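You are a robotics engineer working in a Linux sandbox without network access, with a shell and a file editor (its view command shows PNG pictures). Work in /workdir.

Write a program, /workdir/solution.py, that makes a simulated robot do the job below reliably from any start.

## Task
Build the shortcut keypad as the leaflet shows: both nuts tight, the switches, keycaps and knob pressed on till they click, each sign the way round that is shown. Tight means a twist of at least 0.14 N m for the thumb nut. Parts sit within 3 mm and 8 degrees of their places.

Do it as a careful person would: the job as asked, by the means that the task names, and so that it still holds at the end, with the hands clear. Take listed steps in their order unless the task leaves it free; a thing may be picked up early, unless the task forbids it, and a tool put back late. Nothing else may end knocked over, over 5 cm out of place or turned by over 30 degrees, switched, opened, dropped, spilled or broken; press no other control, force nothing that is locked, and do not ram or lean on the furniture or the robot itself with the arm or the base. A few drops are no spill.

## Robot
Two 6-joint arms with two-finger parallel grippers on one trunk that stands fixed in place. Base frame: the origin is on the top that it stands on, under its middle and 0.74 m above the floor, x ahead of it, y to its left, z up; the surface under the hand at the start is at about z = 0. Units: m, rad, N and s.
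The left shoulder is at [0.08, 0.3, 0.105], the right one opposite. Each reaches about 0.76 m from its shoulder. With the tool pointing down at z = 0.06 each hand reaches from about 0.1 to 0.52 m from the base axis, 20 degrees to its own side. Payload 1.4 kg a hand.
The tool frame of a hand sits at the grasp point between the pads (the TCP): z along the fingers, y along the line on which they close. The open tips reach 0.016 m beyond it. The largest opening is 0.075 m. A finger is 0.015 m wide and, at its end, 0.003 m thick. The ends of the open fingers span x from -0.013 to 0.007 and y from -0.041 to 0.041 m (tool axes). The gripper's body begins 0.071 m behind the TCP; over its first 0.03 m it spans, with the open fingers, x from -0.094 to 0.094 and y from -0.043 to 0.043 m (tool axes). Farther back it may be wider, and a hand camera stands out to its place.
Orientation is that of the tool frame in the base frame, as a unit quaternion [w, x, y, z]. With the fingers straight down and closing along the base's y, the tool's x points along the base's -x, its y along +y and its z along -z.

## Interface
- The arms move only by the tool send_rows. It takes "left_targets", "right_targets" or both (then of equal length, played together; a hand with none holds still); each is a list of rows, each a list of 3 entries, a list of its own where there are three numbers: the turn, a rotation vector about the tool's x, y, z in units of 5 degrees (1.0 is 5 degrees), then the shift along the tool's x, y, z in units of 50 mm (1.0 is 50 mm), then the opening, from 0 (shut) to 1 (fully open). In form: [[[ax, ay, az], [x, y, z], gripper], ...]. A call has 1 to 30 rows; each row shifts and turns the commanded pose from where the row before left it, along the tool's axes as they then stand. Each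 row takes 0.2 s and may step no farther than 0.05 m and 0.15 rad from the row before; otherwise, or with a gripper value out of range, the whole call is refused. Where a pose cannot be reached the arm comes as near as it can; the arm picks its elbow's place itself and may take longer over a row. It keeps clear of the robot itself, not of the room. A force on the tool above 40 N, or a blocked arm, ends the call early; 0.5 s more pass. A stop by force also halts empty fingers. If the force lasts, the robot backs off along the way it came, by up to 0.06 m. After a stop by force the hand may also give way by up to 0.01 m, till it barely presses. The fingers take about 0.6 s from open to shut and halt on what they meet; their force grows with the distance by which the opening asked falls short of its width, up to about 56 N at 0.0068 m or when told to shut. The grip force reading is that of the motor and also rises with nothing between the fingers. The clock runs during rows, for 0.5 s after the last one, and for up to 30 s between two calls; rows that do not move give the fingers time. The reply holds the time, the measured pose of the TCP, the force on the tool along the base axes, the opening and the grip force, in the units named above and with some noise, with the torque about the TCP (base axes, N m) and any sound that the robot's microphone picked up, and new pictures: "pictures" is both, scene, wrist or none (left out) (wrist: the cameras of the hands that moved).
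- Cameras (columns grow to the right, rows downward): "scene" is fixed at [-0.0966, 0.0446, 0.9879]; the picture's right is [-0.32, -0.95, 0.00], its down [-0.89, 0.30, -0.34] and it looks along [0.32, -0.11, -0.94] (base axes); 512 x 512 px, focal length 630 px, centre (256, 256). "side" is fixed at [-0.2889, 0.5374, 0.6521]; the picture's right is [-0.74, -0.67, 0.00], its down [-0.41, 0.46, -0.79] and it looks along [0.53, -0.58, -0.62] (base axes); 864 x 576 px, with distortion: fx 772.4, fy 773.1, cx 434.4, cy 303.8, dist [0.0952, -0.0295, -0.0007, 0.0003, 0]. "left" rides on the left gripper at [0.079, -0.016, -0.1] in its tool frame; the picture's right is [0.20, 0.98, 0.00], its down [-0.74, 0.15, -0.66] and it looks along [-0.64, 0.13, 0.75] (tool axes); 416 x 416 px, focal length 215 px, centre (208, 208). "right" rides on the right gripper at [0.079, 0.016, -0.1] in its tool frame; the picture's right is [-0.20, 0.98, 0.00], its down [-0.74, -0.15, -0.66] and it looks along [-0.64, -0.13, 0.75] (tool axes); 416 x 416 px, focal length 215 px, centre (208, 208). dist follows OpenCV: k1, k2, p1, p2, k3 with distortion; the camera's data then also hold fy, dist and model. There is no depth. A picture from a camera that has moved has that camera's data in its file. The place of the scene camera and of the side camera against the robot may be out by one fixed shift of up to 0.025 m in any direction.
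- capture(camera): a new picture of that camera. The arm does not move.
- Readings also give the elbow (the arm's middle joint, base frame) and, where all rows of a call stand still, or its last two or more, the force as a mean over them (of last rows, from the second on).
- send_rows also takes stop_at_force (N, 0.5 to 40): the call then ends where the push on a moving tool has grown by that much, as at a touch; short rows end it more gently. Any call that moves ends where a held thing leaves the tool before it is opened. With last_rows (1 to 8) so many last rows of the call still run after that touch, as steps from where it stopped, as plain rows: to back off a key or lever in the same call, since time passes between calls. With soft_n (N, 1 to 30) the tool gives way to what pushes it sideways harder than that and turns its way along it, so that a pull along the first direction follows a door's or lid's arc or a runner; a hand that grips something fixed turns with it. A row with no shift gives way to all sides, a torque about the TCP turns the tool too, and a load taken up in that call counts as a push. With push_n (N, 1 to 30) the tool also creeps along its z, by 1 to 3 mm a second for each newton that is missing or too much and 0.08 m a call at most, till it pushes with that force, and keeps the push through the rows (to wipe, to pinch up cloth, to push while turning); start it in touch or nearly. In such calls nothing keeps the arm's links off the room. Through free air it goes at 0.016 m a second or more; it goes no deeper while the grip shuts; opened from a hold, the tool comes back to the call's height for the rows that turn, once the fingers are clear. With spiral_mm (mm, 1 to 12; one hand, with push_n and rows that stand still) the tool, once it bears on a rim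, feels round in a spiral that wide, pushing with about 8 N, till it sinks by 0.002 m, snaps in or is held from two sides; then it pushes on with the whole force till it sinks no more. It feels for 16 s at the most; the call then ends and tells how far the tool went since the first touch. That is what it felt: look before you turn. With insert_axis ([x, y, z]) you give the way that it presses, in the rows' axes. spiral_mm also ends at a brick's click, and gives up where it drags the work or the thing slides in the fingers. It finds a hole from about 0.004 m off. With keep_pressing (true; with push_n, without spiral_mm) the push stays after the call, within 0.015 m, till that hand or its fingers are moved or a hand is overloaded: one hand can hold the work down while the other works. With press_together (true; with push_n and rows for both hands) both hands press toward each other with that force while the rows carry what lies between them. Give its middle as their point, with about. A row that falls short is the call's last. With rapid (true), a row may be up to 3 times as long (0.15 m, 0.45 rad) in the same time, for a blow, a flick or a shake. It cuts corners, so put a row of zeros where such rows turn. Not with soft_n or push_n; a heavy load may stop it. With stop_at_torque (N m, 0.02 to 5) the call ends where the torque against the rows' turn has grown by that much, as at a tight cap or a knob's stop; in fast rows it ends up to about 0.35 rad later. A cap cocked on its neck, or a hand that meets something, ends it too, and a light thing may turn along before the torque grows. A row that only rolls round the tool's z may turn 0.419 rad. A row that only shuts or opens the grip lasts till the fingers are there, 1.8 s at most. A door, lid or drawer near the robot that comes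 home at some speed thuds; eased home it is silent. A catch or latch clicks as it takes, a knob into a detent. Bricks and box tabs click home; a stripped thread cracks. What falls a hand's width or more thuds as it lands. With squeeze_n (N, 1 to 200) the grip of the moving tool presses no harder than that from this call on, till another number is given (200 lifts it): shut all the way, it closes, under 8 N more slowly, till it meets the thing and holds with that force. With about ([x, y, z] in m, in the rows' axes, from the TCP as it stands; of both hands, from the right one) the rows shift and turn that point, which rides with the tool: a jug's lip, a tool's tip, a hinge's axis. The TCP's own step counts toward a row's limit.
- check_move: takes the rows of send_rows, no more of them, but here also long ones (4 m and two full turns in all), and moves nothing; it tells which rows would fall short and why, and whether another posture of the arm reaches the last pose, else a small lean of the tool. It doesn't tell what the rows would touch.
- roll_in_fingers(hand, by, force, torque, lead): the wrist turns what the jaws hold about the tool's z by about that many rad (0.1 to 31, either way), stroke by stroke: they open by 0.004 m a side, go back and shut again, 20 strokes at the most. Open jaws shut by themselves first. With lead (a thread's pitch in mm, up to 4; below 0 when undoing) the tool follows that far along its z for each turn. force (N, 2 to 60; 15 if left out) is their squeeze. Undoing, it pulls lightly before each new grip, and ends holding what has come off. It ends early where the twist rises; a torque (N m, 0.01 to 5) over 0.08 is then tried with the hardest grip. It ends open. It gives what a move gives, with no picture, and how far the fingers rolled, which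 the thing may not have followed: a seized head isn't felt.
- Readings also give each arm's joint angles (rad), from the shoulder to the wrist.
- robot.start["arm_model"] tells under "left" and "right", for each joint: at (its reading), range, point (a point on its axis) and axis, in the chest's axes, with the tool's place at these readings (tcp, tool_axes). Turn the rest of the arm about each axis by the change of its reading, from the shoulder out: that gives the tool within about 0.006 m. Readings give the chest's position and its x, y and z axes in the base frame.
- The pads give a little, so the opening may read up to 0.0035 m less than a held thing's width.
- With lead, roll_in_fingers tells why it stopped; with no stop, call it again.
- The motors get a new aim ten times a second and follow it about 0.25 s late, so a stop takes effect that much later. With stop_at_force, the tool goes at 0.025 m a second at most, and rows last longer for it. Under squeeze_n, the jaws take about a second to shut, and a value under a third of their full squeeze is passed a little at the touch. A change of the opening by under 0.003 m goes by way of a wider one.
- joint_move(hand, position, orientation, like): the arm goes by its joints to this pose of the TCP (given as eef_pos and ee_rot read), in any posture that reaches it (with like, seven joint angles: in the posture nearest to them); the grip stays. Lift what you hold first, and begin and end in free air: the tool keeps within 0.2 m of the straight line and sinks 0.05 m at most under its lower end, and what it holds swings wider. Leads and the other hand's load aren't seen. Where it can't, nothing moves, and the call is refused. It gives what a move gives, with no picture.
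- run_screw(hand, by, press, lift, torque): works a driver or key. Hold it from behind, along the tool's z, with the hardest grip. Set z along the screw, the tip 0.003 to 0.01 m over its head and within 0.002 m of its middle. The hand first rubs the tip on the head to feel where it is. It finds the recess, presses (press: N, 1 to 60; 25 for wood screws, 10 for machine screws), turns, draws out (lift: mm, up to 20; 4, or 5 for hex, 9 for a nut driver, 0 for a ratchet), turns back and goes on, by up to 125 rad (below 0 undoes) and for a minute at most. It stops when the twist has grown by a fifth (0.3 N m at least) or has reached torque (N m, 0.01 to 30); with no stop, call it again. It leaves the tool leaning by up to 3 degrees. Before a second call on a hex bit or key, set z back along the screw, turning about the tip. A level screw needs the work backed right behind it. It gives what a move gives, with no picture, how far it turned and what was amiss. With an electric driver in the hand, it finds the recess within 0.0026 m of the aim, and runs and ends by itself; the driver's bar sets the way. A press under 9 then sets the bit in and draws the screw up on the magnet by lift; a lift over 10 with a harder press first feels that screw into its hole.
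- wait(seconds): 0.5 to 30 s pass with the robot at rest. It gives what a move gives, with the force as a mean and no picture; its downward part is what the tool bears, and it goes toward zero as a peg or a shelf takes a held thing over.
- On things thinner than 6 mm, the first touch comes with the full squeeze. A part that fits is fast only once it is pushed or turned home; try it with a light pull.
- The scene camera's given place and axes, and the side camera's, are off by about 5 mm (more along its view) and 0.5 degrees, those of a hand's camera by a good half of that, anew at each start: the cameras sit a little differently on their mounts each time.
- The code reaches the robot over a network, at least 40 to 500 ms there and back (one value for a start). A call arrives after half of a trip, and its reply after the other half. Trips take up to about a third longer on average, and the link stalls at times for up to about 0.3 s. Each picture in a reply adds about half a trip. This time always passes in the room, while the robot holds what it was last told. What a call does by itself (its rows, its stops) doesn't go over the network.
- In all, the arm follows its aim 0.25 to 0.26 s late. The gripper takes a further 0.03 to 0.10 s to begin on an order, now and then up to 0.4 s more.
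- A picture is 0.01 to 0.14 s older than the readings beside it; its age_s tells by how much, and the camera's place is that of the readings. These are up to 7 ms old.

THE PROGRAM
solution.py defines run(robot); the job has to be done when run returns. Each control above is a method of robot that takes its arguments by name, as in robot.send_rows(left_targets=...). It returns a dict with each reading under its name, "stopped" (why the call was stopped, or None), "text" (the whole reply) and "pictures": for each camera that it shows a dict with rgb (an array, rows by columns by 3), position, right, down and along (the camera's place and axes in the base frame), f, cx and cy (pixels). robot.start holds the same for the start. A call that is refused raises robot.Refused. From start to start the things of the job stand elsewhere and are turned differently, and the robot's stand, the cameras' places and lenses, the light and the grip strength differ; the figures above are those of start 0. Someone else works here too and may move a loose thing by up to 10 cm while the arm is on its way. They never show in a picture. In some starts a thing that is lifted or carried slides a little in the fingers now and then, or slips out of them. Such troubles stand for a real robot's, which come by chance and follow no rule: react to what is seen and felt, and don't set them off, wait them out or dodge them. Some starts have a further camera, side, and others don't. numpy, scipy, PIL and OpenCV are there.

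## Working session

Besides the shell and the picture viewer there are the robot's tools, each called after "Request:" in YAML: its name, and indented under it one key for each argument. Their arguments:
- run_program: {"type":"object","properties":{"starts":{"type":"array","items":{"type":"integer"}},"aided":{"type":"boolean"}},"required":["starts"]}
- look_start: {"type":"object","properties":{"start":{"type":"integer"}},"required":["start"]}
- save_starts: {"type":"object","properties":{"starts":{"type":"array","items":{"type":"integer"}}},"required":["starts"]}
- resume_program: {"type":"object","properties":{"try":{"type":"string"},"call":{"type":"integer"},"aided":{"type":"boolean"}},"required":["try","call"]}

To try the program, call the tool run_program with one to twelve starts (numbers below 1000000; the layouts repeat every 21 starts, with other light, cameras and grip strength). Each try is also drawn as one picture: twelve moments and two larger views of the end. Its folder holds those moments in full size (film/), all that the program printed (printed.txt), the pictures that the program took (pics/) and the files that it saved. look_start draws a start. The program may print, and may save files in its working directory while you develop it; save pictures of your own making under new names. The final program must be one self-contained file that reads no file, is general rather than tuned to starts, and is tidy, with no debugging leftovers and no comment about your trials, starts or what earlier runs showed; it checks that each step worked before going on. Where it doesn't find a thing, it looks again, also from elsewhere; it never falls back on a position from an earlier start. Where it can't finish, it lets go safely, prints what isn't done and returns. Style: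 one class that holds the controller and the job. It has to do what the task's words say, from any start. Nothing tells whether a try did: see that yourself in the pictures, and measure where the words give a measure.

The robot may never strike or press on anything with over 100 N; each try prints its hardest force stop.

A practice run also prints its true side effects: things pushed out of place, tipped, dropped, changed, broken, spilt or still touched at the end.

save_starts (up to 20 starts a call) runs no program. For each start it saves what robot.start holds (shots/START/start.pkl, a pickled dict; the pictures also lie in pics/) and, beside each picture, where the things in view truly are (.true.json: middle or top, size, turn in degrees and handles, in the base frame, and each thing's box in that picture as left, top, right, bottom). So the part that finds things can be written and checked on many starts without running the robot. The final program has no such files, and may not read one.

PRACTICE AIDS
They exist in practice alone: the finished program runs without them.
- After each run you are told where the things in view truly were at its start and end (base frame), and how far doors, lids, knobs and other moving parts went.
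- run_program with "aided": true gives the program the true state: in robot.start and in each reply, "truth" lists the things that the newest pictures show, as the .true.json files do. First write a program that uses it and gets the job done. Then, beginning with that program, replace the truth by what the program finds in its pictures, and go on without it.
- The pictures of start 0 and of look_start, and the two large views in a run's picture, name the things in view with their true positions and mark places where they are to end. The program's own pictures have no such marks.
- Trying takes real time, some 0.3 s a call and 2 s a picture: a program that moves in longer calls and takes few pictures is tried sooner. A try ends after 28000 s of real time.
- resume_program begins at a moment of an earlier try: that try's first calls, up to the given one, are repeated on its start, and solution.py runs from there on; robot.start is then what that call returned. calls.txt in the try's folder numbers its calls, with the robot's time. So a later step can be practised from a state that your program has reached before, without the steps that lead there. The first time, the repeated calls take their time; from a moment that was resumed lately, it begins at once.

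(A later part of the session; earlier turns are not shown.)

```bash
cd /workdir; sed -n 1,260p src/60_handle.py
```

```text
    # ------------------------------------------------------------------ watching the keypad and the hand

    def keypad_shape(self, eye, floor, pivot=np.eye(4)):
        """The edges of the keypad, as far as it is built, that lie above a height and can be seen from a point.
        They are given in a frame on the keypad."""
        shapes = []
        for thing in self.things:
            if thing.slot is not None:
                shape = thing.shape.reshape(-1, 4, 3) @ thing.slot[:3, :3].T
                shape[:, 0] += thing.slot[:3, 3]
                points, shown = carry(self.base.pose, shape[:, 0]), shape[:, 0, 2] > floor
                for other in self.things:
                    if other is not thing and other.pose is not None:
                        box = inv(other.pose @ level(*other.kind.middle))
                        start, way = carry(box, points), (eye - points) @ box[:3, :3].T
                        near, far = np.sort([(side * other.kind.half - start) / way for side in (-1, 1)], 0)
                        shown &= near.max(1).clip(0) > far.min(1)
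                shape[:, 0] -= pivot[:3, 3]
                shapes.append(shape[shown].reshape(-1, 12))
        return np.vstack(shapes)

    def place_keypad(self, pose):
        for thing in self.things:
            if thing.slot is not None:
                thing.pose = pose @ thing.slot

    def watch_keypad(self, view, reach=0, depth=0.2):
        """Fits the keypad's topmost layer to a picture, from up to so many mm aside and in depth; gives whether
        it is there."""
        floor = max(thing.kind.seat for thing in self.things[:3] if thing.slot is not None)
        pivot = level((inv(self.base.pose) @ view.tool)[0, 3], 0, PLATE.seat + PLATE.top)
        shape = self.keypad_shape(view.camera[:3, 3], floor + MM, pivot)
        if len(shape) < 20:
            return False
        x, y, z, yaw = grid(span(reach, 1.5), span(reach, 1.5), span(depth, 3), span(reach / 4, 1.5))
        poses = levelled(self.base.pose @ pivot) @ level(x * MM, y * MM, z * MM * (depth > 1), yaw * DEG)
        pose, score = self.search([view], shape, poses, [2, 2, depth, 0.4, 0.3, 1], 1.2)
        self.note('keypad', score, untwist(inv(self.base.pose @ pivot) @ pose) / np.repeat([MM, DEG], 3), view, shape, pose)
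        if score > 0.22:
            self.place_keypad(pose @ inv(pivot))
        return score > 0.22

    def visit_keypad(self, arm, tool, depth=0.2):
        """Goes to a pose over the keypad, given in the keypad's frame, and measures the keypad from there."""
        for _ in range(3):
            view = self.travel(arm, self.above(arm, self.base.pose @ tool)[0], look=True)
            if arm.load:
                self.watch_load(view)
            if self.watch_keypad(view, 7.5, depth) or self.watch_keypad(view, 12, 4):
                return view
            whole = Record(**{**vars(self.base), 'shape': self.keypad_shape(self.base.pose[:3, 3] + [0, 0, 0.3], 0)})
            if not self.locate(whole):
                break
            self.place_keypad(whole.pose)
        raise Stuck('the keypad is nowhere to be seen')

    def measure_studs(self, arm, tool):
        """Measures the keypad with an empty hand: from its middle, where both studs show, and from a pose where
        a long part will hide them."""
        arm.opening = 1.0
        middle = frame(tool[:3, :3], [*tool[:2, 0] * 0.02, tool[2, 3] + 0.01])
        views = [self.visit_keypad(arm, middle, 3), self.move(arm, self.base.pose @ tool, look=True)]
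        floor = 14 * MM if self.board.slot is None else BOARD.seat + MM
        shape = self.keypad_shape(views[0].camera[:3, 3], floor)
        pose = self.track(views, shape, levelled(self.base.pose), [3, 3, 3, 0.6, 0.6, 1], (2, 2, 1.5, 1.5))
        self.note('studs', untwist(inv(self.base.pose) @ pose) / np.repeat([MM, DEG], 3), pose[2, 3] / MM, views[0], shape, pose)
        self.place_keypad(self.track(views[1:], shape, pose, [1, 1, 0.2, 0.1, 0.1, 0.1], (1.5, 1.5)))
        self.note('studs', untwist(inv(pose) @ self.base.pose) / np.repeat([MM, DEG], 3), views[1], shape, self.base.pose)

    def watch_load(self, view, trusted=False):
        """Fits the held part to a picture; it may have slid along the fingers or swung between the pads.  A small
        shift is taken for the picture's own error, unless that is trusted."""
        arm = view.arm
        thing, across = arm.load, level(yaw=heading(inv(arm.hold)))
        pose, long = view.tool @ arm.hold @ across, arm.load.kind.long
        shape = (thing.shape.reshape(-1, 4, 3) @ across[:3, :3]).reshape(-1, 12)
        z, roll, pitch = grid(np.arange(-5 if long else -3, 6), span(6 * long, 2), span(8 * long, 2))
        pads = level(*(inv(pose) @ view.tool @ level(PAD, 0, TIP - 3 * MM))[:3, 3])
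        poses = pose @ pads @ twist(np.c_[0 * z, 0 * z, z * MM, roll * DEG, pitch * DEG, 0 * z]) @ inv(pads)
        spread = [2, 1, 3, 3, 3, 2] if long else [0.5, 0.3, 1, 0.5, 0.7, 0.7]
        fitted, score = self.search([view], shape, poses, spread)
        change = inv(pose @ pads) @ fitted @ pads
        self.note('load', score, untwist(change) / np.repeat([MM, DEG], 3), view, shape, fitted)
        if norm(change[:3, 3]) < 1.5 * MM and not trusted:
            change = frame(change[:3, :3] if long else np.eye(3), [0, 0, 0])
        thing.pose = pose @ pads @ change @ inv(across @ pads)
        arm.hold = inv(view.tool) @ thing.pose

    @staticmethod
    def deeper(view, pose, depth):
        """The shift that takes a pose so much farther down along the line of sight."""
        sight = (pose - view.camera)[:3, 3]
        return level(*sight * depth / -sight[2])

    # ------------------------------------------------------------------ picking up and putting down

    def lowest_tip(self, arm, tool):
        return carry(tool, self.hand_points(arm.gap)[:8])[:, 2].min()

    def pick(self, thing, plan):
        """Looks at a part from close by and grips it.  Gives False if it has to be planned anew."""
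        arm, kind, planned = plan.arm, thing.kind, thing.pose
        breadth = kind.width * (abs(plan.grasp[:2, 1]).sum() if kind.turns and not kind.long else 1)
        arm.opening = (breadth + OPENING) / FULL_GAP
        view = self.travel(arm, self.above(arm, backed(planned @ plan.grasp, HOVER))[0], look=True)
        if not self.confirm(thing, view):
            thing.tried.append(planned @ plan.grasp)
            self.locate(thing)
            return False
        turned = untwist(inv(planned) @ thing.pose)[3:] / [5, 5, 20]
        if thing.kind is not kind or abs(turned).max() > DEG:
            return False
        thing.tried.append(thing.pose @ plan.grasp)
        if not self.in_reach(arm, thing.pose @ plan.grasp, {}, MM):
            return False
        self.straddle(thing, plan, view)
        self.centre(thing, plan)
        self.grip(arm, 0, squeeze_n=FIRM)
        self.note('gap', arm.gap / MM, (inv(self.tool(arm)) @ thing.pose - plan.hold)[:3, 3] / MM)
        if abs(arm.gap - kind.width + MM) > 2.5 * MM:
            raise Mishap('the fingers missed the %s' % thing.name)
        arm.load, arm.hold = thing, self.settled(inv(self.tool(arm)) @ thing.pose, plan.hold, kind)
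        thing.tried = []
        self.move(arm, backed(self.tool(arm), HOVER), pace=0.5)
        return True

    def straddle(self, thing, plan, view):
        """Brings the open fingers down beside a part, and feels how deep it lies."""
        arm, kind, grasp = plan.arm, thing.kind, thing.pose @ plan.grasp
        clear = backed(grasp, min(kind.top - self.lowest_tip(arm, plan.grasp) + 6 * MM, 18 * MM))
        self.move(arm, clear)
        self.trim(arm, clear, 2 * MM, 4 * MM)
        self.move(arm, backed(grasp, 3 * MM), pace=0.3)
        if kind is not PLATE:
            floor = thing.pose @ level(kind.handle, 0, kind.floor)
            for depth in np.arange(0, 13, 3) * MM:
                self.press(arm, level(z=floor[2, 3] - depth - self.lowest_tip(arm, grasp)) @ grasp, 4, pace=0.09)
                push = self.reply[arm.name + '_wrist_force'][2]
                if push > 3.3:
                    break
            sunk = floor[2, 3] - self.lowest_tip(arm, self.tool(arm)) - GIVE * push
            self.note('felt', sunk / MM, depth / MM, push, (self.tool(arm) - grasp)[:2, 3] / MM)
            if abs(sunk) > 9 * MM:
                raise Mishap('the fingers do not come down beside the %s' % thing.name)
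            thing.pose = self.deeper(view, floor, sunk) @ thing.pose
            self.move(arm, thing.pose @ plan.grasp, pace=0.3)

    def centre(self, thing, plan):
        """Moves the open fingers till a picture shows the part midway between them."""
        arm, kind = plan.arm, thing.kind
        spread = [2, 2, 2 if kind is PLATE else 0.3, *([2, 1, 1] if kind.long else [0.1, 0.1, 3])]
        for _ in range(3):
            expected, grasp = thing.pose, thing.pose @ plan.grasp
            grasp = level(z=max(-self.lowest_tip(arm, grasp), 0) * (kind is PLATE)) @ grasp
            self.trim(arm, grasp, 1.5 * MM, (0.9 if kind is SWITCH else 1.5) * MM, lever=kind.half[0])
            view = self.send(arm, [arm.aim], free=False, look=True)
            poses = expected @ level(*grid(span(3, 1), span(3, 1)) * MM)
            thing.pose, score = self.search([view], thing.shape, poses, spread)
            miss = untwist(inv(thing.pose @ inv(expected) @ grasp) @ view.tool)
            self.note('before', score, miss / np.repeat([MM, DEG], 3), view, thing.shape, thing.pose)
            if score < 0.15 or norm(miss[3:5]) > 8 * DEG:
                break
            if (abs(miss[:3]) < np.array([8, 5, 4] if kind is PLATE else [2.6, 4.5, 2.6]) * MM).all():
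                return
        raise Mishap('the %s is not between the fingers' % thing.name)

    @staticmethod
    def settled(found, planned, kind):
        """Where a part comes to lie in the hand when the pads have centred it and set it straight."""
        handle = level(kind.handle, 0, kind.tips + 4 * MM) if kind is not PLATE else level(inv(planned)[0, 3])
        shift = (found @ handle - planned @ handle)[:3, 3] * [1, 0, 1]
        return frame(np.eye(3), shift) @ planned

    def release(self, arm, room=10 * MM):
        """Takes the push off and opens the fingers."""
        arm.load, arm.opening = None, min((arm.gap + room) / FULL_GAP, 1)
        self.send(arm, [arm.motor], free=False)

    def withdraw(self, arm):
        self.move(arm, backed(self.tool(arm), 25 * MM), pace=0.4, squeeze_n=FIRM)

    def set_down(self, thing, goal, arm):
        """Puts the held part on the table."""
        tool = goal @ inv(arm.hold)
        self.travel(arm, self.above(arm, tool, 15 * MM)[0])
        self.press(arm, tool, 6)
        self.send(arm, [arm.motor], free=False)
        self.let_fall(arm)
        if goal[2, 2] < 0.5:
            vars(thing).update(vars(thing.forms[0]))
        self.release(arm)
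        self.withdraw(arm)

    def put_aside(self, arm):
        """Lifts the held part and puts it down on a free spot."""
        self.withdraw(arm)
        spots = self.free_spots(arm.load)
        self.set_down(arm.load, spots[self.effort(arm, arm.load, spots @ inv(arm.hold), 6 * MM).argmin()], arm)

    def let_fall(self, arm):
        """Takes the held part to lie on the table beneath the hand."""
        middle = self.tool(arm) @ arm.hold @ level(*arm.load.kind.middle)
        arm.load.pose = at_height(levelled(middle), 0)

    # ------------------------------------------------------------------ putting parts on the keypad

    def touch(self, arm, spot, gap=0.0):
        """Brings the empty fingertips down on a spot of the keypad, whose depth a picture leaves in doubt;
        gives whether they have met it at about the right height."""
        arm.opening = gap / FULL_GAP
        view = self.visit_keypad(arm, at_height(spot, max(LOOKOUT, spot[2, 3] + 18 * MM)) @ inv(TIPS))
        goal = self.base.pose @ spot
        self.hover(arm, TIPS, goal, 8 * MM, pace=0.5)
        self.trim(arm, goal, 1.2 * MM, 4 * MM, TIPS, 8 * MM)
        sunk = self.descend(arm, TIPS, goal[2, 3], 7 * MM)
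        if abs(sunk) < 7 * MM:
            self.place_keypad(self.deeper(view, goal, sunk) @ self.base.pose)
        return abs(sunk) < 7 * MM

    def held(self, arm):
        """The pose of the held part on the keypad."""
        return inv(self.base.pose) @ self.tool(arm) @ arm.hold

    def bear(self, arm, pose, force, aside=(0, 0), **options):
        """Presses the held part toward a pose on the keypad."""
        tool = self.base.pose @ pose @ inv(arm.hold)
        view = self.press(arm, tool, force, aside=self.base.pose[:2, :2] @ aside, **options)
        self.note('bear', force, untwist(inv(pose) @ self.held(arm)) / np.repeat([MM, DEG], 3), self.reply[arm.name + '_wrist_force'][2])
        return view

    def align(self, arm, pose):
        """Brings the held part's leading point to where it would sink onto a pose on the keypad."""
        kind = arm.load.kind
        lead, rise = arm.hold @ level(kind.lead), (8 if kind.long else 6) * MM
        view = self.hover(arm, lead, self.base.pose @ pose, rise, pace=0.5, look=not kind.long)
        if view:
            arm.load.pose = view.tool @ arm.hold
            self.watch_keypad(view)
        self.trim(arm, self.base.pose @ pose, 0.4 * MM, 0.4 * rise, lead, rise, kind.lever)
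        self.note('aligned', untwist(inv(pose) @ self.held(arm) @ level(kind.lead)) / np.repeat([MM, DEG], 3))

    def slide_in(self, arm, aim, way):
        """Dips one corner of a leaning switch into its hole, slides it into the hole's corner and sets it
        upright; gives whether it has gone in."""
        leaning = at_height(aim, SWITCH.entry)
        leaning[:3, :3] = turn(np.cross([0, 0, LEAN], [*way, 0])) @ aim[:3, :3]
        self.align(arm, level(*way * -2.4 * MM) @ leaning)
        self.sink(arm, arm.hold, (self.base.pose @ leaning)[2, 3], 2)
        self.bear(arm, at_height(leaning, 23 * MM), 1.5, 3 * way)
        self.bear(arm, at_height(aim, 22 * MM), 1, 0.5 * way)
        self.bear(arm, level(*self.held(arm)[:2, 3], aim[2, 3], heading(aim)), SWITCH.force)
        return 'snap' in self.sounds or self.held(arm)[2, 3] + GIVE * SWITCH.force < 22 * MM

    def slip_on(self, arm, aim):
        """Lowers the held part over its stud, stem or shaft for as long as it follows; gives whether it has
        gone on."""
        kind = arm.load.kind
        entry, lead = at_height(aim, kind.entry) @ twist([kind.lead, 0, 0, 0, kind.dip, 0]), arm.hold @ level(kind.lead)
        self.align(arm, entry)
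```

```bash
cd /workdir; sed -n 261,510p src/60_handle.py; cat solution.py dv.py
```

```text
        sunk = self.descend(arm, lead, (self.base.pose @ entry)[2, 3], (8 if kind is CAP else 4) * MM)
        self.note('sunk', untwist(inv(entry) @ self.held(arm) @ level(kind.lead)) / np.repeat([MM, DEG], 3), self.reply[arm.name + '_finger_force'])
        if sunk < 2.5 * MM and kind not in (CAP, KNOB):
            return False
        if kind.long:
            return self.thread(arm, heading(aim))
        if 'snap' not in self.sounds:
            self.bear(arm, level(*self.held(arm)[:2, 3], kind.seat, heading(aim)), kind.force)
        return self.held(arm)[2, 3] < kind.entry - 4 * MM if kind is NUT else 'snap' in self.sounds

    def thread(self, arm, yaw):
        """Lowers a long part that has found one stud, and swings it from side to side till the other end has
        found its own; gives whether both ends have gone down over their studs."""
        kind, lead = arm.load.kind, level(arm.load.kind.lead)

        def lower(height, force):
            pose = level(*(self.held(arm) @ lead)[:2, 3], height, yaw) @ inv(lead)
            self.watch_load(self.bear(arm, pose, force, look=True))
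            ends = carry(self.held(arm), np.outer(STUDS, [MM, 0, 0]))
            self.note('ends', ends.ravel() / MM)
            return ends[:, 2].max() < height + 5 * MM, np.ptp(ends[:, 1]) < 12 * MM

        for swing in (0.03, 0.045, 0.06, 0):
            down, straight = lower(kind.entry - 10 * MM, 1)
            if down:
                return straight and all(lower(kind.seat, kind.force))
            if swing:
                spin = np.linalg.solve(self.jacobian(arm, arm.link, arm.hold @ lead), [0, 0, 0, 0, 0, swing])
                self.send(arm, arm.aim + np.outer(np.sin(np.linspace(0, 4 * np.pi, 29)), spin), free=False)
        return False

    @staticmethod
    def likeliest(misses, sight, bias):
        """The likeliest spot for a part's hole that misses have not ruled out.  Pictures leave most doubt along
        the camera's line of sight, and a bias along it."""
        spots = grid(span(4.5, 0.25), span(4.5, 0.25)).T
        chance = (1 + ((spots[:, 0] - bias) / 3) ** 2 + (spots[:, 1] / 2) ** 2) ** -3
        spots = spots @ turn([0, 0, -sight])[:2, :2] * MM
        for spot, weight in misses:
            chance *= 1 - weight * np.exp(-0.5 * (norm(spots - spot, axis=1) / (0.7 * MM)) ** 2)
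        return spots[chance.argmax()]

    def mount(self, thing, slot, arm):
        """Brings the held part over its place and offers it, a little aside each time, till it goes in."""
        kind, lookout = thing.kind, at_height(slot, LOOKOUT) @ inv(arm.hold)
        if kind.long:
            self.watch_load(self.travel(arm, self.above(arm, self.base.pose @ lookout)[0], look=True), trusted=True)
        else:
            self.visit_keypad(arm, lookout)
        if kind is CAP:
            self.grip(arm, 0, squeeze_n=self.light)
        self.sounds, misses = [], []
        for way in np.tile(DIAGONALS, (4 if kind.long else 2, 1)):
            spot = self.likeliest(misses, heading(lookout), kind is BOARD)
            aim = level(*spot) @ slot
            if self.slide_in(arm, aim, way) if kind is SWITCH else self.slip_on(arm, aim):
                break
            misses += [(spot, 0.35), (((self.held(arm) - slot) @ level(kind.lead))[:2, 3], 0.85)]
            self.send(arm, [arm.motor], free=False)
            clear = level(*self.held(arm)[:2, 3], kind.entry + 8 * MM, heading(slot))
            self.watch_load(self.move(arm, self.base.pose @ clear @ inv(arm.hold), look=True, pace=0.3))
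        else:
            raise Mishap('the %s does not go in' % thing.name)
        self.mounted(thing, arm)  # DEV
        if kind is not CAP:
            self.send(arm, [arm.motor], free=False)
        self.note('eased', untwist(inv(slot) @ self.held(arm)) / np.repeat([MM, DEG], 3), 'tool', lookout[:2, :2].T @ ((self.held(arm) - slot) @ level(kind.lead))[:2, 3] / MM, self.sounds)
        self.release(arm)
        thing.slot, thing.pose = slot, self.base.pose @ slot
        self.withdraw(arm)
        self.note('left', self.sounds)

    def press_home(self, thing, force=13):
        """Presses on a part of the keypad with the fingertips; gives whether it stood as high as it should."""
        spots = level(thing.x, 0, thing.kind.seat + thing.kind.top, np.arange(0, 360, 15) * DEG)
        tools, verdicts = self.base.pose @ spots @ inv(TIPS), {}
        options = [(cost + (arm is not self.busy) + 3 * abs(spot[1, 0]), arm, spot, tool) for arm in self.arms
                   for cost, spot, tool in zip(self.effort(arm, thing, tools, -thing.kind.width), spots, tools)]
        for cost, arm, spot, tool in sorted(options, key=lambda option: option[0]):
            if cost < np.inf and self.in_reach(arm, tool, verdicts, 3 * MM):
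                met = self.touch(arm, spot)
                if met:
                    self.press(arm, self.tool(arm), force)
                    self.send(arm, [arm.motor], free=False)
                self.withdraw(arm)
                self.note('pressed', thing.name, met, self.clicks, self.sounds)
                return met
        raise Stuck('no hand can press on the %s' % thing.name)

    def unlatched(self):
        """How many parts on the keypad have not clicked, or have sprung out again."""
        return max(sum(thing.slot is not None for thing in self.things[5:]) - self.clicks, 0)

    def make_fast(self, thing):
        """Presses a part home till it has clicked and none has sprung out again.  Switches spring out where the
        nuts clamp the plate off its middle, so these are eased while the switch sets it right."""
        for attempt in range(5):
            if not self.unlatched():
                self.sprung = False
                return
            nuts = self.nuts if self.sprung and thing.kind is SWITCH else []
            self.note('make_fast', self.unlatched(), len(nuts))
            for nut in nuts:
                self.loosen(nut)
            self.sprung = False
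            if not self.press_home(thing, 18 if attempt else 13) or (attempt and 'snap' not in self.sounds):
                thing.slot = None
                raise Mishap('the %s does not sit in its place' % thing.name)
            if self.unlatched() and 'snap' in self.sounds and not self.sprung:
                if thing.kind is CAP:
                    return self.take_off(thing)
                self.press_all()
            for nut in nuts:
                self.tighten(nut)
        raise Stuck('the %s keeps springing out' % thing.name)

    def press_all(self):
        """Presses on each part that lies uppermost, till the one that has come loose clicks."""
        for thing in {thing.x: thing for thing in self.things[5:] if thing.slot is not None}.values():
            if self.unlatched() and not self.press_home(thing):
                thing.slot, thing.done, thing.upset = None, False, True
                raise Mishap('the %s does not sit in its place' % thing.name)
        if self.unlatched() and not self.sprung:
            print('Something was heard to spring out, but every part sits firmly.')
            self.clicks += self.unlatched()

    def take_off(self, cap):
        """Takes a keycap off a switch that has come loose beneath it, as that will not click through the cap."""
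        plan = self.plan(cap)
        arm, arm.hold = plan.arm, plan.hold
        self.touch(arm, level(cap.x, 0, CAP.seat + CAP.top, heading(cap.slot @ plan.grasp @ TIPS)))
        self.move(arm, backed(self.tool(arm), 8 * MM), pace=0.3)
        self.grip(arm, CAP.width + 12 * MM)
        self.move(arm, cap.pose @ plan.grasp, pace=0.3)
        self.trim(arm, cap.pose @ plan.grasp, MM, MM)
        self.grip(arm, 0, squeeze_n=FIRM)
        arm.load, arm.hold = cap, self.settled(inv(self.tool(arm)) @ cap.pose, plan.hold, CAP)
        self.unlatch(arm)
        cap.slot, self.sprung = None, False
        next(thing for thing in self.things[5:] if thing.x == cap.x).done = False
        self.put_aside(arm)

    # ------------------------------------------------------------------ the nuts

    def stroke_poses(self, nut, height, yaws):
        return self.base.pose @ level(nut.x, 0, height, yaws) @ inv(TIPS)

    def stroke_range(self, nut):
        """The arm with the longest run of turns, clockwise from above, in which it can work on a nut."""
        yaws, options = -np.arange(72) * 5 * DEG, []
        tools = self.stroke_poses(nut, 0.028, yaws)
        for arm in self.arms:
            joints, efforts = self.solve(arm, tools)[0], self.effort(arm, nut, tools, OPENING)
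            for count, start in itertools.product((35, 28, 21, 14), range(0, 72, 2)):
                window = (start + np.arange(count)) % 72
                if abs(np.diff(joints[window, 5])).max() < 1:
                    cost = efforts[window].max() + 150 / count + (arm is not self.busy)
                    options.append((cost, arm, joints[window[::3]], yaws[start] + yaws[:count]))
        for cost, arm, path, window in sorted(options, key=lambda option: option[0]):
            self.make_way(arm)
            path = np.vstack([np.linspace(arm.aim, self.hub(arm, path[0]), 4)[1:], path])
            if cost < np.inf and self.allowed(arm, path) == len(path):
                self.note('window', arm.name, len(window), cost)
                return arm, window
        raise Stuck('no hand can turn the %s' % nut.name)

    def sweep(self, arm, nut, height, yaws, **options):
        """Turns the hand about a nut."""
        joints = self.solve(arm, self.stroke_poses(nut, height, yaws))[0]
        ahead = np.tanh(np.gradient(joints, axis=0) / 0.01) * (SLIDE + BACKLASH)
        self.send(arm, (joints + ahead)[1:], **options)

    def turn_to(self, arm, nut, height, yaws, yaw, **options):
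        """Turns the hand about a nut as fast as it goes; gives how far it has turned clockwise."""
        start = self.stroke_angle(arm, yaws)
        self.sweep(arm, nut, height, np.linspace(start, yaw, int(abs(yaw - start) / (22 * DEG)) + 2), rapid=True, **options)
        return start - self.stroke_angle(arm, yaws)

    def stroke_angle(self, arm, yaws):
        return yaws.mean() + wrap(heading(inv(self.base.pose) @ self.tool(arm) @ DOWN) - yaws.mean())

    def draw_tight(self, arm, nut, yaws):
        """Turns a nut on in small steps with a firm grip; gives whether the twist has reached its mark."""
        start, twists = min(yaws.mean() + 45 * DEG, yaws[0]), [0]
        self.turn_to(arm, nut, 0.030, yaws, start)
        self.grip(arm, 0, squeeze_n=FIRM)
        for yaw in np.arange(start, max(start - 100 * DEG, yaws[-1]) + 5 * DEG, -5 * DEG):
            self.sweep(arm, nut, 0.028, yaw - np.array([0, 2.5, 5]) * DEG, free=False)
            twists.append(self.reply[arm.name + '_ft_torque'][2])
            if np.mean(twists[-2:]) > TIGHT:
                break
        self.note('draw', np.array(twists) * 100, arm.gap / MM)
        self.release(arm, 12 * MM)
        return np.mean(twists[-2:]) > TIGHT

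    def reach_round(self, nut):
        """Brings open fingers round a nut on its stud; gives the arm and the turns in which it can work."""
        arm, yaws = self.stroke_range(nut)
        if not self.touch(arm, level(nut.x, 0, nut.slot[2, 3] + NUT.top, yaws.mean())):
            nut.slot = nut.slot if nut.turned else None
            raise Mishap('the %s is not on its stud' % nut.name)
        over = self.stroke_poses(nut, 0.049, yaws.mean())
        self.move(arm, over, pace=0.3)
        self.grip(arm, NUT.width + 12 * MM)
        self.trim(arm, over, 1.5 * MM, 4 * MM)
        self.move(arm, self.stroke_poses(nut, 0.032, yaws.mean()), pace=0.5)
        return arm, yaws

    def tighten(self, nut):
        """Runs a nut down its stud stroke by stroke, and then draws it tight."""
        arm, yaws = self.reach_round(nut)
        limit = nut.turned + 10
        while nut.turned < limit:
            height = max(0.032 - nut.turned * 0.5 * MM, 0.029)
            self.turn_to(arm, nut, height, yaws, yaws[0])
            self.grip(arm, 0, squeeze_n=10)
            if arm.gap < NUT.width - 5 * MM:
                nut.slot = nut.slot if nut.turned else None
                raise Mishap('the %s is not on its stud' % nut.name)
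            nut.turned += self.turn_to(arm, nut, height, yaws, yaws[-1], free=False, stop_at_torque=0.1) / (2 * np.pi)
            stopped = self.reply['stopped']
            self.note('stroke', nut.turned, arm.gap / MM, self.reply[arm.name + '_ft_torque'][2] * 100, bool(stopped))
            self.release(arm, 12 * MM)
            if (stopped or nut.turned > 6.5) and self.draw_tight(arm, nut, yaws):
                nut.slot, nut.done = at_height(nut.slot, PLATE.seat + PLATE.top), True
                return self.withdraw(arm)
        raise Stuck('the %s does not get tight' % nut.name)

    def loosen(self, nut):
        """Turns a nut back till it is clear of the plate, slowly at first and with the hardest grip."""
        eased = 0
        for _ in range(6):
            arm, yaws = self.reach_round(nut)
            start, nut.done = max(yaws.mean() - 45 * DEG, yaws[-1]), False
            self.turn_to(arm, nut, 0.030, yaws, start)
            self.trim(arm, self.stroke_poses(nut, 0.029, start), 1.2 * MM, 2 * MM)
            self.grip(arm, 0, squeeze_n=200)
            self.sweep(arm, nut, 0.029, start + np.arange(0, 41, 4) * DEG, free=False, stop_at_torque=1)
            if not self.reply['stopped']:
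                self.turn_to(arm, nut, 0.029, yaws, yaws[0], free=False, stop_at_torque=1)
            if not self.reply['stopped'] and arm.gap > NUT.width - 5 * MM:
                eased += yaws[0] - start
            self.note('loosen', eased / DEG, arm.gap / MM, self.reply['stopped'])
            self.release(arm, 12 * MM)
            self.withdraw(arm)
            if eased > 110 * DEG:
                return
        raise Stuck('the %s does not come loose' % nut.name)
import sys,os;sys.path.insert(0,'/workdir')
from dv import *
S=int(os.getcwd().split('start')[-1])
class Exp(Dev):
    limit=1450;provoked=False;hard=False;waited=False
    def mount(s,thing,slot,arm):
        s.light=[3,6][(S+s.things.index(thing))%2]
        if thing.name=='cream keycap' and not s.provoked: s.light=40
        if thing.kind is CAP: s.note('light',s.light)
        Dev.mount(s,thing,slot,arm)
    def rock(s,arm,vec,angles):
        n,aim=len(s.sounds),arm.aim.copy()
        spin=np.linalg.solve(s.jacobian(arm,arm.link,arm.hold),[0,0,0,*(s.base.pose[:3,:3]@vec*DEG)])
        for a in angles:
            s.send(arm,np.linspace(arm.aim,aim+a*spin,4)[1:],free=False)
            T=np.array(s.reply[arm.name+'_ft_torque']);s.note('rock',vec,a,T*100,np.array(s.reply[arm.name+'_wrist_force']),s.sounds[n:])
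            if 'pop' in s.sounds[n:] or abs(T[2])>.45: break
        s.send(arm,np.linspace(arm.aim,aim,4)[1:],free=False)
        return 'pop' in s.sounds[n:]
    def mounted(s,thing,arm):
        if thing.name=='yellow switch' and S%2 and not s.waited:
            s.waited=True;s.note('holding',s.sounds)
            for _ in range(3): s.send(arm,[arm.aim]*29,free=False)
        if thing.name=='cream keycap' and not s.provoked:
            s.provoked=True
            if 'pop' not in s.sounds: s.bear(arm,level(*s.held(arm)[:2,3],CAP.seat,heading(s.held(arm))),8)
            if 'pop' not in s.sounds: s.rock(arm,[0,1,0],[1,-1,2,-2,3,-3])
    def take_off(s,cap):
        if not s.hard and S%2==0:
            s.hard=True;s.press_home(cap,28)
            if not s.unlatched(): s.note('HARD PRESS DID IT');return
        Dev.take_off(s,cap)
    def unlatch(s,arm):
        V=[[0,0,1],[1,0,0],[0,1,0]];k=S%3
        for vec in V[k:]+V[:k]:
            if s.rock(arm,vec,[2,4,6,9,12]): return
def run(robot): session(robot,Exp)
import os
for k in('OMP_NUM_THREADS','OPENBLAS_NUM_THREADS'): os.environ[k]='1'
import sys,pickle,glob,time; sys.path.insert(0,'/workdir')
from kp import *
import kp
cv2.setNumThreads(1)
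np.set_printoptions(suppress=True,linewidth=220,precision=1)
class Tap:
    """logs every call"""
    def __init__(s,r): s.r=r;s.start=r.start;s.Refused=r.Refused;s.log=[('start',{},r.start)]
    def __getattr__(s,n):
        def f(**k):
            r=getattr(s.r,n)(**k);s.log.append((n,k,r));return r
        return f
def pack(v): return Record(**{**vars(v),'image':v.image.astype(np.uint8)})
def save(b,name='state.pkl',**extra):
    d={k:v for k,v in vars(b).items() if k not in('robot','reply','views')};d['views']=[pack(v) for v in b.views];d.update(extra);pickle.dump(d,open(name,'wb'))
def restore(run,name='state.pkl',cls=None):
    b=object.__new__(cls or KeypadBuilder);vars(b).update(pickle.load(open((glob.glob('/workdir/runs/'+run)+glob.glob('/workdir/st/'+run))[0]+'/'+name,'rb')))
    for v in b.views+getattr(b,'close',[]): v.image=v.image.astype(np.float32)
    return b
KINDS=dict(base=BASE,board=BOARD,plate=PLATE,nut=NUT,switch=SWITCH,keycap=CAP,knob=KNOB)
def rekind(b):
    new=leaflet()
    for n in new:
        t=[t for t in b.things if t.name==n.name][0];k=[f.kind for f in t.forms].index(t.kind) if hasattr(t,'forms') else 0
        vars(n).update({a:v for a,v in vars(t).items() if a in('pose','slot','done','upset','turned','tried')},**vars(n.forms[min(k,len(n.forms)-1)]))
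    for a in b.arms:
        if a.load: a.load=[n for n in new if n.name==a.load.name][0]
    b.things=new;b.base,b.board,b.plate=new[:3];b.nuts=new[3:5]
    for k,v in dict(rear=level(.6),clicks=0,table=((.26,0),(.32,.7))).items(): vars(b).setdefault(k,v)
    return b
def fmt(x):
    if isinstance(x,np.ndarray): return '['+' '.join('%.1f'%v for v in x.ravel())+']'
    if isinstance(x,(float,np.floating)): return '%.2f'%x if abs(x)<1 else '%.1f'%x
    return str(x)
class Dev(KeypadBuilder):
    """logs notes to log.txt, fits to fits.pkl, checkpoints to cp_N.pkl"""
    calls0=0;stop=None;cur='';limit=1700
    def calls(s): return s.calls0+len(s.robot.log)-1
    def note(s,*w):
        if w[0]=='short?' and not w[1]: return
        if w[0]=='checkpoint':
            pickle.dump({**{k:v for k,v in vars(s).items() if k not in('robot','reply','views','fits')},'views':[Record(**{**vars(v),'image':None,'free':None}) for v in s.views],'calls0':s.calls()},open('cp_%s.pkl'%w[1].replace(' ','_'),'wb'))
            if not s.calls0 and w[1]=='board': save(s)
        k=[i for i,x in enumerate(w) if hasattr(x,'camera')]
        if k:
            v=w[k[0]];s.fits=getattr(s,'fits',[]);w,rest=w[:k[0]]+('#%d'%len(s.fits),),w[k[0]+1:]
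            s.fits.append((w[0],s.calls(),Record(**{**vars(pack(v)),'arm':Record(name=v.arm.name,lens=v.arm.lens)}),*[np.array(x,np.float32) for x in rest],s.reply.get('truth')))
        if w[0]=='checkpoint': s.cur=w[1]
        if w[0] in('ends','located','confirm','load','sunk','eased','MISHAP','gap','left','aligned'):
            key=s.cur.replace('first ','').replace('second ','').split()[0];me=[t for t in s.things if t.name==s.cur]
            T=[t for t in s.reply.get('truth') or [] if key in t['name']]
            if T and me and me[0].pose is not None:
                a=s.busy;p=(s.tool(a)[:3,3] if a else me[0].pose[:3,3]);t=min(T,key=lambda t:norm(np.array(t['centre'])-p))
                w=w+('| z%d-%d t%d'%(t['foot_top_z'][0]*1e3,t['foot_top_z'][1]*1e3,t['tilt']),)+((np.array(t['centre'][:2])*1e3,) if w[0]=='MISHAP' else ())
        if s.calls()>s.limit: raise KeyboardInterrupt
        open('log.txt','a').write('%d %.0fs '%(s.calls(),s.reply['clock'])+' '.join(map(fmt,w))+'\n')
        if w[0]=='checkpoint' and w[1]==s.stop: raise KeyboardInterrupt
def session(robot,cls=Dev,resume=None,stop=None,job=None):
    import traceback
    r=Tap(robot)
    if resume:
        b=object.__new__(cls);vars(b).update(pickle.load(open(glob.glob('/workdir/runs/'+resume[0])[0]+'/cp_%s.pkl'%resume[1],'rb')));rekind(b);b.robot=r;b.reply=robot.start
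    else: b=cls(r)
    b.stop=stop
    try: (job or cls.work)(b)
    except KeyboardInterrupt: pass
    except Exception as e: open('log.txt','a').write(traceback.format_exc());print('EXC',repr(e)[:200])
    finally:
        pickle.dump(getattr(b,'fits',[]),open('fits.pkl','wb'));pickle.dump([(n,k,{a:c for a,c in x.items() if a!='pictures'}) for n,k,x in r.log],open('log.pkl','wb'));print('cpu %.0f'%time.process_time())
```

```bash
cd /workdir; cat src/40_find.py; ls runs/059_start137; nproc; free -g
```

```text
    # ------------------------------------------------------------------ finding the parts

    def chart(self, views, middle, half, pixel, floor=0.0):
        """A map of what lies on a floor round a point, with the direction of its edges as a doubled angle."""
        size = tuple(int(2 * extent / pixel) for extent in np.broadcast_to(half, 2))
        total, edges, weight = 0.0, 0.0, 1e-12
        for view in views:
            image, worth = self.flatten(view, level(*middle, floor + 9 * MM), size, pixel)
            worth = cv2.erode(worth.astype(np.float32), np.ones((3, 3))) ** 4
            down, right = np.gradient(image, axis=(0, 1))
            field = ((down - 1j * right) ** 2).sum(2) / ((down ** 2 + right ** 2).sum(2) + 50)
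            total, edges, weight = total + image * worth[..., None], edges + field * worth, weight + worth
        places = np.stack(np.meshgrid(*(pixel * (np.arange(n) - (n - 1) / 2) for n in size)), -1) + middle
        image, edges = (total / weight[..., None]).clip(0, 255).astype(np.uint8), edges / weight
        offsets = np.add.outer(1j * span(15 * MM, pixel), span(15 * MM, pixel))
        ring = np.exp(-0.5 * ((abs(offsets) - 9.5 * MM) / (2.5 * MM)) ** 2 + 2j * np.angle(offsets))
        arcs = [ring * np.exp(6 * np.cos(np.angle(offsets) - angle * DEG)) for angle in range(0, 360, 45)]
        closed = np.sort([-correlate(edges, arc / abs(arc).sum()) for arc in arcs], 0)
        return Record(image=image, plain=cv2.medianBlur(image, 7), edges=edges, seen=weight > 1e-5, places=places,
                      pixel=pixel, floor=floor, spots=cv2.GaussianBlur(closed[:3].mean(0), (0, 0), 1))

    @staticmethod
    def peaks(response, chart, count):
        """The rows and columns of a map's highest peaks."""
        highest = maximum_filter(response, int(20 * MM / chart.pixel))
        rows, columns = np.nonzero((response == highest) & (response > 0) & chart.seen)
        best = np.argsort(-response[rows, columns])[:count]
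        return rows[best], columns[best]

    def spot_small(self, thing, chart):
        """Rough poses where the map has the part's colour inside a small outline, and how closed that is."""
        free = ~self.taken(chart.places, thing, chart.floor > 0)
        best = self.peaks(chart.spots * likeness(chart.plain, thing.colours) * free - 0.04, chart, 5)
        return zip(level(*chart.places[best].T, chart.floor), np.minimum(chart.spots[best] / 0.3, 1) ** 0.5)

    def spot_long(self, thing, chart):
        """Rough poses where the map has the part's colour and edges that run like its outline."""
        kind, alike = thing.kind, likeness(chart.image, thing.colours) * chart.seen
        x, y = np.meshgrid(*[span(0.135, chart.pixel)] * 2)
        yaws, responses = np.arange(0, 360 if kind is BASE else 180, 3) * DEG, []
        for yaw in yaws:
            own = np.stack([x, y], -1) @ turn([0, 0, yaw])[:2, :2]
            past = abs(own - kind.middle[:2]) - kind.half[:2]
            outline = np.exp(-0.5 * (past.max(2) / (3 * MM)) ** 2 + 2j * yaw) * np.where(past.argmax(2), 1, -2)
            outside = (abs(own - kind.patch.middle[:2]) - kind.patch.half[:2]).max(2)
            body = (outside < 0) - 0.5 * ((outside > 0) & (outside < kind.patch.half[1] / 2))
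            responses.append(correlate(chart.edges, outline / abs(outline).sum()).clip(0)
                             * correlate(alike, body / body.sum()).clip(0))
        best = self.peaks(np.max(responses, 0), chart, 3)
        height = chart.floor + 5 * MM * (kind is not BASE)
        return level(*chart.places[best].T, height, yaws[np.argmax(responses, 0)[best]])

    @staticmethod
    def under(places, thing):
        own = (places - thing.pose[:2, 3]) @ thing.pose[:2, :2]
        return (abs(own - thing.kind.middle[:2]) < thing.kind.half[:2] + 4 * MM).all(-1)

    def taken(self, places, sought, on_keypad=False):
        """Which places, on the table or on the keypad, belong to other parts or to the leaflet."""
        taken = ~self.under(places, self.base) if on_keypad else (places - self.rear[:2, 3]) @ self.rear[:2, 0] > 0
        for thing in self.things:
            if thing is not sought and thing.pose is not None and not (on_keypad and thing.kind.long):
                taken = taken | self.under(places, thing)
        return taken

    def best_views(self, views, point, count):
        worths = np.array([self.flatten(view, level(*point), (5, 5), 4 * MM)[1].min() for view in views])
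        return [views[i] for i in np.argsort(-worths)[:count] if worths[i] > 0.3 * worths.max()]

    def examine_small(self, thing, views, rough, closed=1.0):
        """Fits a small part near a rough pose, also lying otherwise than thought if it may have tumbled.  The
        fit tells how sure it is, from 0 to 1."""
        views, fits = self.best_views(views, rough[:3, 3], 3), [Record(sure=0.0)]
        for form in thing.forms[:None if thing.upset else 1] if views else []:
            x, y, yaw = grid(span(6, 1.5), span(6, 1.5), np.arange(0, 360 / (form.kind.turns or 360), 15))
            poses = level(rough[0, 3] + x * MM, rough[1, 3] + y * MM, rough[2, 3], yaw * DEG)
            found = [self.search([view], form.shape, poses, [2, 2, 0.5, 0.1, 0.1, 8]) for view in views]
            prior = closed * (1 if form.kind is thing.kind else 0.86)
            sures = [prior * score * self.coloured(thing, form.kind, [view], pose)
                     for view, (pose, score) in zip(views, found)]
            fits.append(Record(**vars(form), sure=np.mean(sorted(sures)[-2:]), pose=found[np.argmax(sures)][0]))
        return max(fits, key=lambda fit: fit.sure)

    def examine_long(self, thing, views, rough):
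        """The same for a long part, which may lie raised or aslant."""
        views = [view for view in views if self.visible(view, thing.shape, rough)[1].sum() > 40]
        views = sorted(views, key=lambda view: norm(view.camera[:3, 3] - rough[:3, 3]))[:4]
        if not views:
            return Record(sure=0.0)
        flat = thing.kind is BASE
        x, y, z, yaw = grid(span(8, 2), span(8 if flat else 4, 2), [0] if flat else [-5, 0, 5], span(2, 2))
        spread = [3, 3, 1, 0.3, 0.3, 2] if flat else [3, 3, 4, 10, 3, 2]
        pose, score = self.search(views, thing.shape, rough @ level(x * MM, y * MM, z * MM, yaw * DEG), spread, 1.3)
        for pitch in (-24, 24) if not flat else ():
            other = self.search(views, thing.shape, pose @ level((pitch + span(2, 1)) * MM), spread)
            if other[1] > 1.05 * score:
                pose, score = other
                break
        return Record(sure=score * self.coloured(thing, thing.kind, views, pose), pose=pose)

    def coloured(self, thing, kind, views, pose):
        """How well the pictures show a part's colour where the part would be."""
        length, width = (kind.patch.half[:2] * 1.6 / MM).astype(int)
        plane = pose @ level(*kind.patch.middle[:2], min(kind.top, 9 * MM))
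        patches = [self.flatten(view, plane, (length, width), MM) for view in views]
        colours = np.vstack([image[worth > 0] for image, worth in patches])
        return np.percentile(likeness(colours, thing.colours), 70) if len(colours) > 20 else 0.0

    def find(self, thing, views, chart):
        """All that may be the part on a map.  What a hand has gone to in vain before counts for less."""
        if thing.kind.long:
            fits = [self.examine_long(thing, views, rough @ level(yaw=yaw))
                    for rough in self.spot_long(thing, chart) for yaw in (0, np.pi)[:1 + (thing.kind is BOARD)]]
        else:
            fits = [self.examine_small(thing, views, *spot) for spot in self.spot_small(thing, chart)]
        for fit, tool in itertools.product(fits, thing.tried):
            if fit.sure and norm((fit.pose - tool)[:2, 3]) < 15 * MM:
                fit.sure *= 0.88
        return [fit for fit in fits if fit.sure > (0.33 if thing.kind.long else 0.2)]

    def find_on_keypad(self, thing, views, pixel):
        """All that may be a dropped part on the keypad, where edges and colours easily mislead."""
        charts = [self.chart(views, self.base.pose[:2, 3], 0.16, pixel, floor * MM) for floor in (12, 25)]
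        fits = [fit for chart in charts for fit in self.find(thing, views, chart)]
        for fit in fits:
            fit.sure *= 0.8
        return [fit for fit in fits if fit.sure > 0.24 and all(
            norm((fit.pose - other.pose)[:2, 3]) > 13 * MM for other in self.things[3:] if other.slot is not None)]

    @staticmethod
    def adopt(thing, fits):
        """Takes the surest of the fits for a part; gives whether there is one."""
        if fits:
            vars(thing).update(vars(max(fits, key=lambda fit: fit.sure)))
        return bool(fits)

    def assign(self, things, options):
        """Gives each part one of its fits, so that no two share a place and all together are surest."""
        places = np.array([fit.pose[:2, 3] for fits in options for fit in fits]).reshape(-1, 2)
        places = [place for i, place in enumerate(places) if (norm(places[:i] - place, axis=1) > 14 * MM).all()]
        table = [[[fit for fit in fits if norm(fit.pose[:2, 3] - place) < 14 * MM] for place in places]
                 for fits in options]
        merits = [[max([fit.sure - 0.2 for fit in fits], default=0) for fits in row] for row in table]
        for row, column in zip(*linear_sum_assignment(merits, maximize=True)):
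            self.adopt(things[row], table[row][column])

    def find_parts(self):
        """Finds what it can in the survey, and what else stands on the table."""
        wide = self.chart(self.views, *self.table, 3 * MM)
        self.find_robot()
        for thing in (self.plate, self.board, self.base):
            if not self.adopt(thing, self.find(thing, self.views, wide)) and not self.locate(thing):
                raise Stuck('the %s is nowhere to be seen' % thing.name)
            if thing is self.plate:
                self.find_neighbours(wide)
        near = self.chart(self.views, *self.table, 1.5 * MM)
        self.assign(self.things[3:], [self.find(thing, self.views, near) for thing in self.things[3:]])
        grey = cv2.cvtColor(wide.image, cv2.COLOR_RGB2GRAY)
        known = maximum_filter(self.taken(wide.places, None), 3)
        self.clutter = cKDTree(wide.places[(grey < 0.72 * cv2.medianBlur(grey, 15)) & wide.seen & ~known])

    def find_robot(self):
        """Notes where the robot's mast and feet stand: as poses, half sizes and radii of rounded boxes."""
        views = [view for view in self.views if self.visible(view, MAST, np.eye(4))[1].sum() > 25]
        rough = level(*grid(span(21, 3), span(21, 3)) * MM)
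        mast = self.search(views, MAST, rough, [3, 3, 1, 0.1, 0.1, 0.1], 1.3)[0]
        for height, radius in (0.05, 0.051), (0.1, 0.036), (0.4, 0.025):
            self.fixtures.append((mast, [0, 0, height], radius))
        for arm in self.arms:
            foot = twist(arm.errors[2]) @ level(*arm.points[0, :2])
            self.fixtures += [(foot, [0.033, 0.1, 0.003], 0), (foot, [0, 0, 0.14], 0.04)]

    def find_neighbours(self, chart):
        """Notes the leaflet, which leans behind the plate, and the next kit, where this one's table ends."""
        white, (x, y) = chart.image.min(2).astype(np.float32), self.plate.pose[:2, 3]
        feet = level(*grid(x + np.arange(30, 130, 2) * MM, y, 0, span(14, 1) * DEG))
        lines = [carry(feet, grid(side * MM, span(0.18, 0.005), 0).T)[..., :2] for side in (5, -5)]
        beyond, before = (cv2.remap(white, np.float32((line - chart.places[0, 0]) / chart.pixel), None,
                                    cv2.INTER_LINEAR) for line in lines)
        self.rear = feet[np.median(beyond - before, 1).argmax()]
        self.table = (0.26, y + 0.06), (0.32, 0.45)
        self.fixtures += [(self.rear @ twist([0, 0, 0, 0, 0.5, 0]) @ level(0.05, 0, 0.15), [0.05, 0.27, 0.17], 0),
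                          (level(0.36, y - 0.75), [0.16, 0.36, 0.06], 0), (level(0.36, y - 0.9), [0.16, 0.36, 0.11], 0)]

    def locate(self, thing):
        """Looks for a part again: round where it was, then all over the table, then from other places.  One
        that has been dropped may also lie on the keypad."""
        rounds = [(self.views, self.table, aside) for aside in (0.12, -0.2)]
        if thing.pose is not None:
            middle = thing.pose[:2, 3]
            offs = [norm(view.camera[:2, 3] + 0.06 * view.camera[:2, 2] - middle) for view in self.views]
            rounds.insert(0, ([self.views[i] for i in np.argsort(offs)[:5]], (middle, 0.14 + thing.kind.half[0]), 0))
        pixel = (3 if thing.kind.long else 1.5) * MM
        if thing.upset:
            vars(thing).update(vars(thing.forms[0]))
        for earlier, area, aside in rounds:
            views = [self.travel(view.arm, view.joints - [aside, 0, 0, 0, 0, aside], look=True)
                     for view in self.views if view in earlier]
            fits = self.find(thing, views, self.chart(views, *area, pixel))
            if thing.upset and all(fit.sure < 0.3 for fit in fits):
                fits += self.find_on_keypad(thing, views, pixel)
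            if self.adopt(thing, fits):
                self.note('located', thing.name, thing.sure, thing.pose[:3, 3] / MM, [form.kind for form in thing.forms].index(thing.kind))
                return True
        thing.pose = None
        return False

    def confirm(self, thing, view):
        """Finds a part in a close picture, near where it was; of its equal poses, keeps the nearest."""
        examine = self.examine_long if thing.kind.long else self.examine_small
        fit, before = examine(thing, [view], thing.pose), heading(thing.pose)
        self.note('confirm', thing.name, fit.sure, (getattr(fit, 'pose', thing.pose) - thing.pose)[:3, 3] / MM, [form.kind for form in thing.forms].index(getattr(fit, 'kind', thing.kind)), view, getattr(fit, 'shape', thing.shape), getattr(fit, 'pose', thing.pose))
        if fit.sure < (0.26 if thing.kind.long else 0.18):
            return False
        self.adopt(thing, [fit])
        step = 2 * np.pi / (thing.kind.turns or 1000)
        thing.pose = fit.pose @ level(yaw=step * round(wrap(before - heading(fit.pose)) / step))
        return True
calls.txt
cp_board.pkl
film.png
log.pkl
log.txt
printed.txt
solution.py
state.pkl
2
               total        used        free      shared  buff/cache   available
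Mem:               3           0           0           0           2           3
Swap:              0           0           0
```

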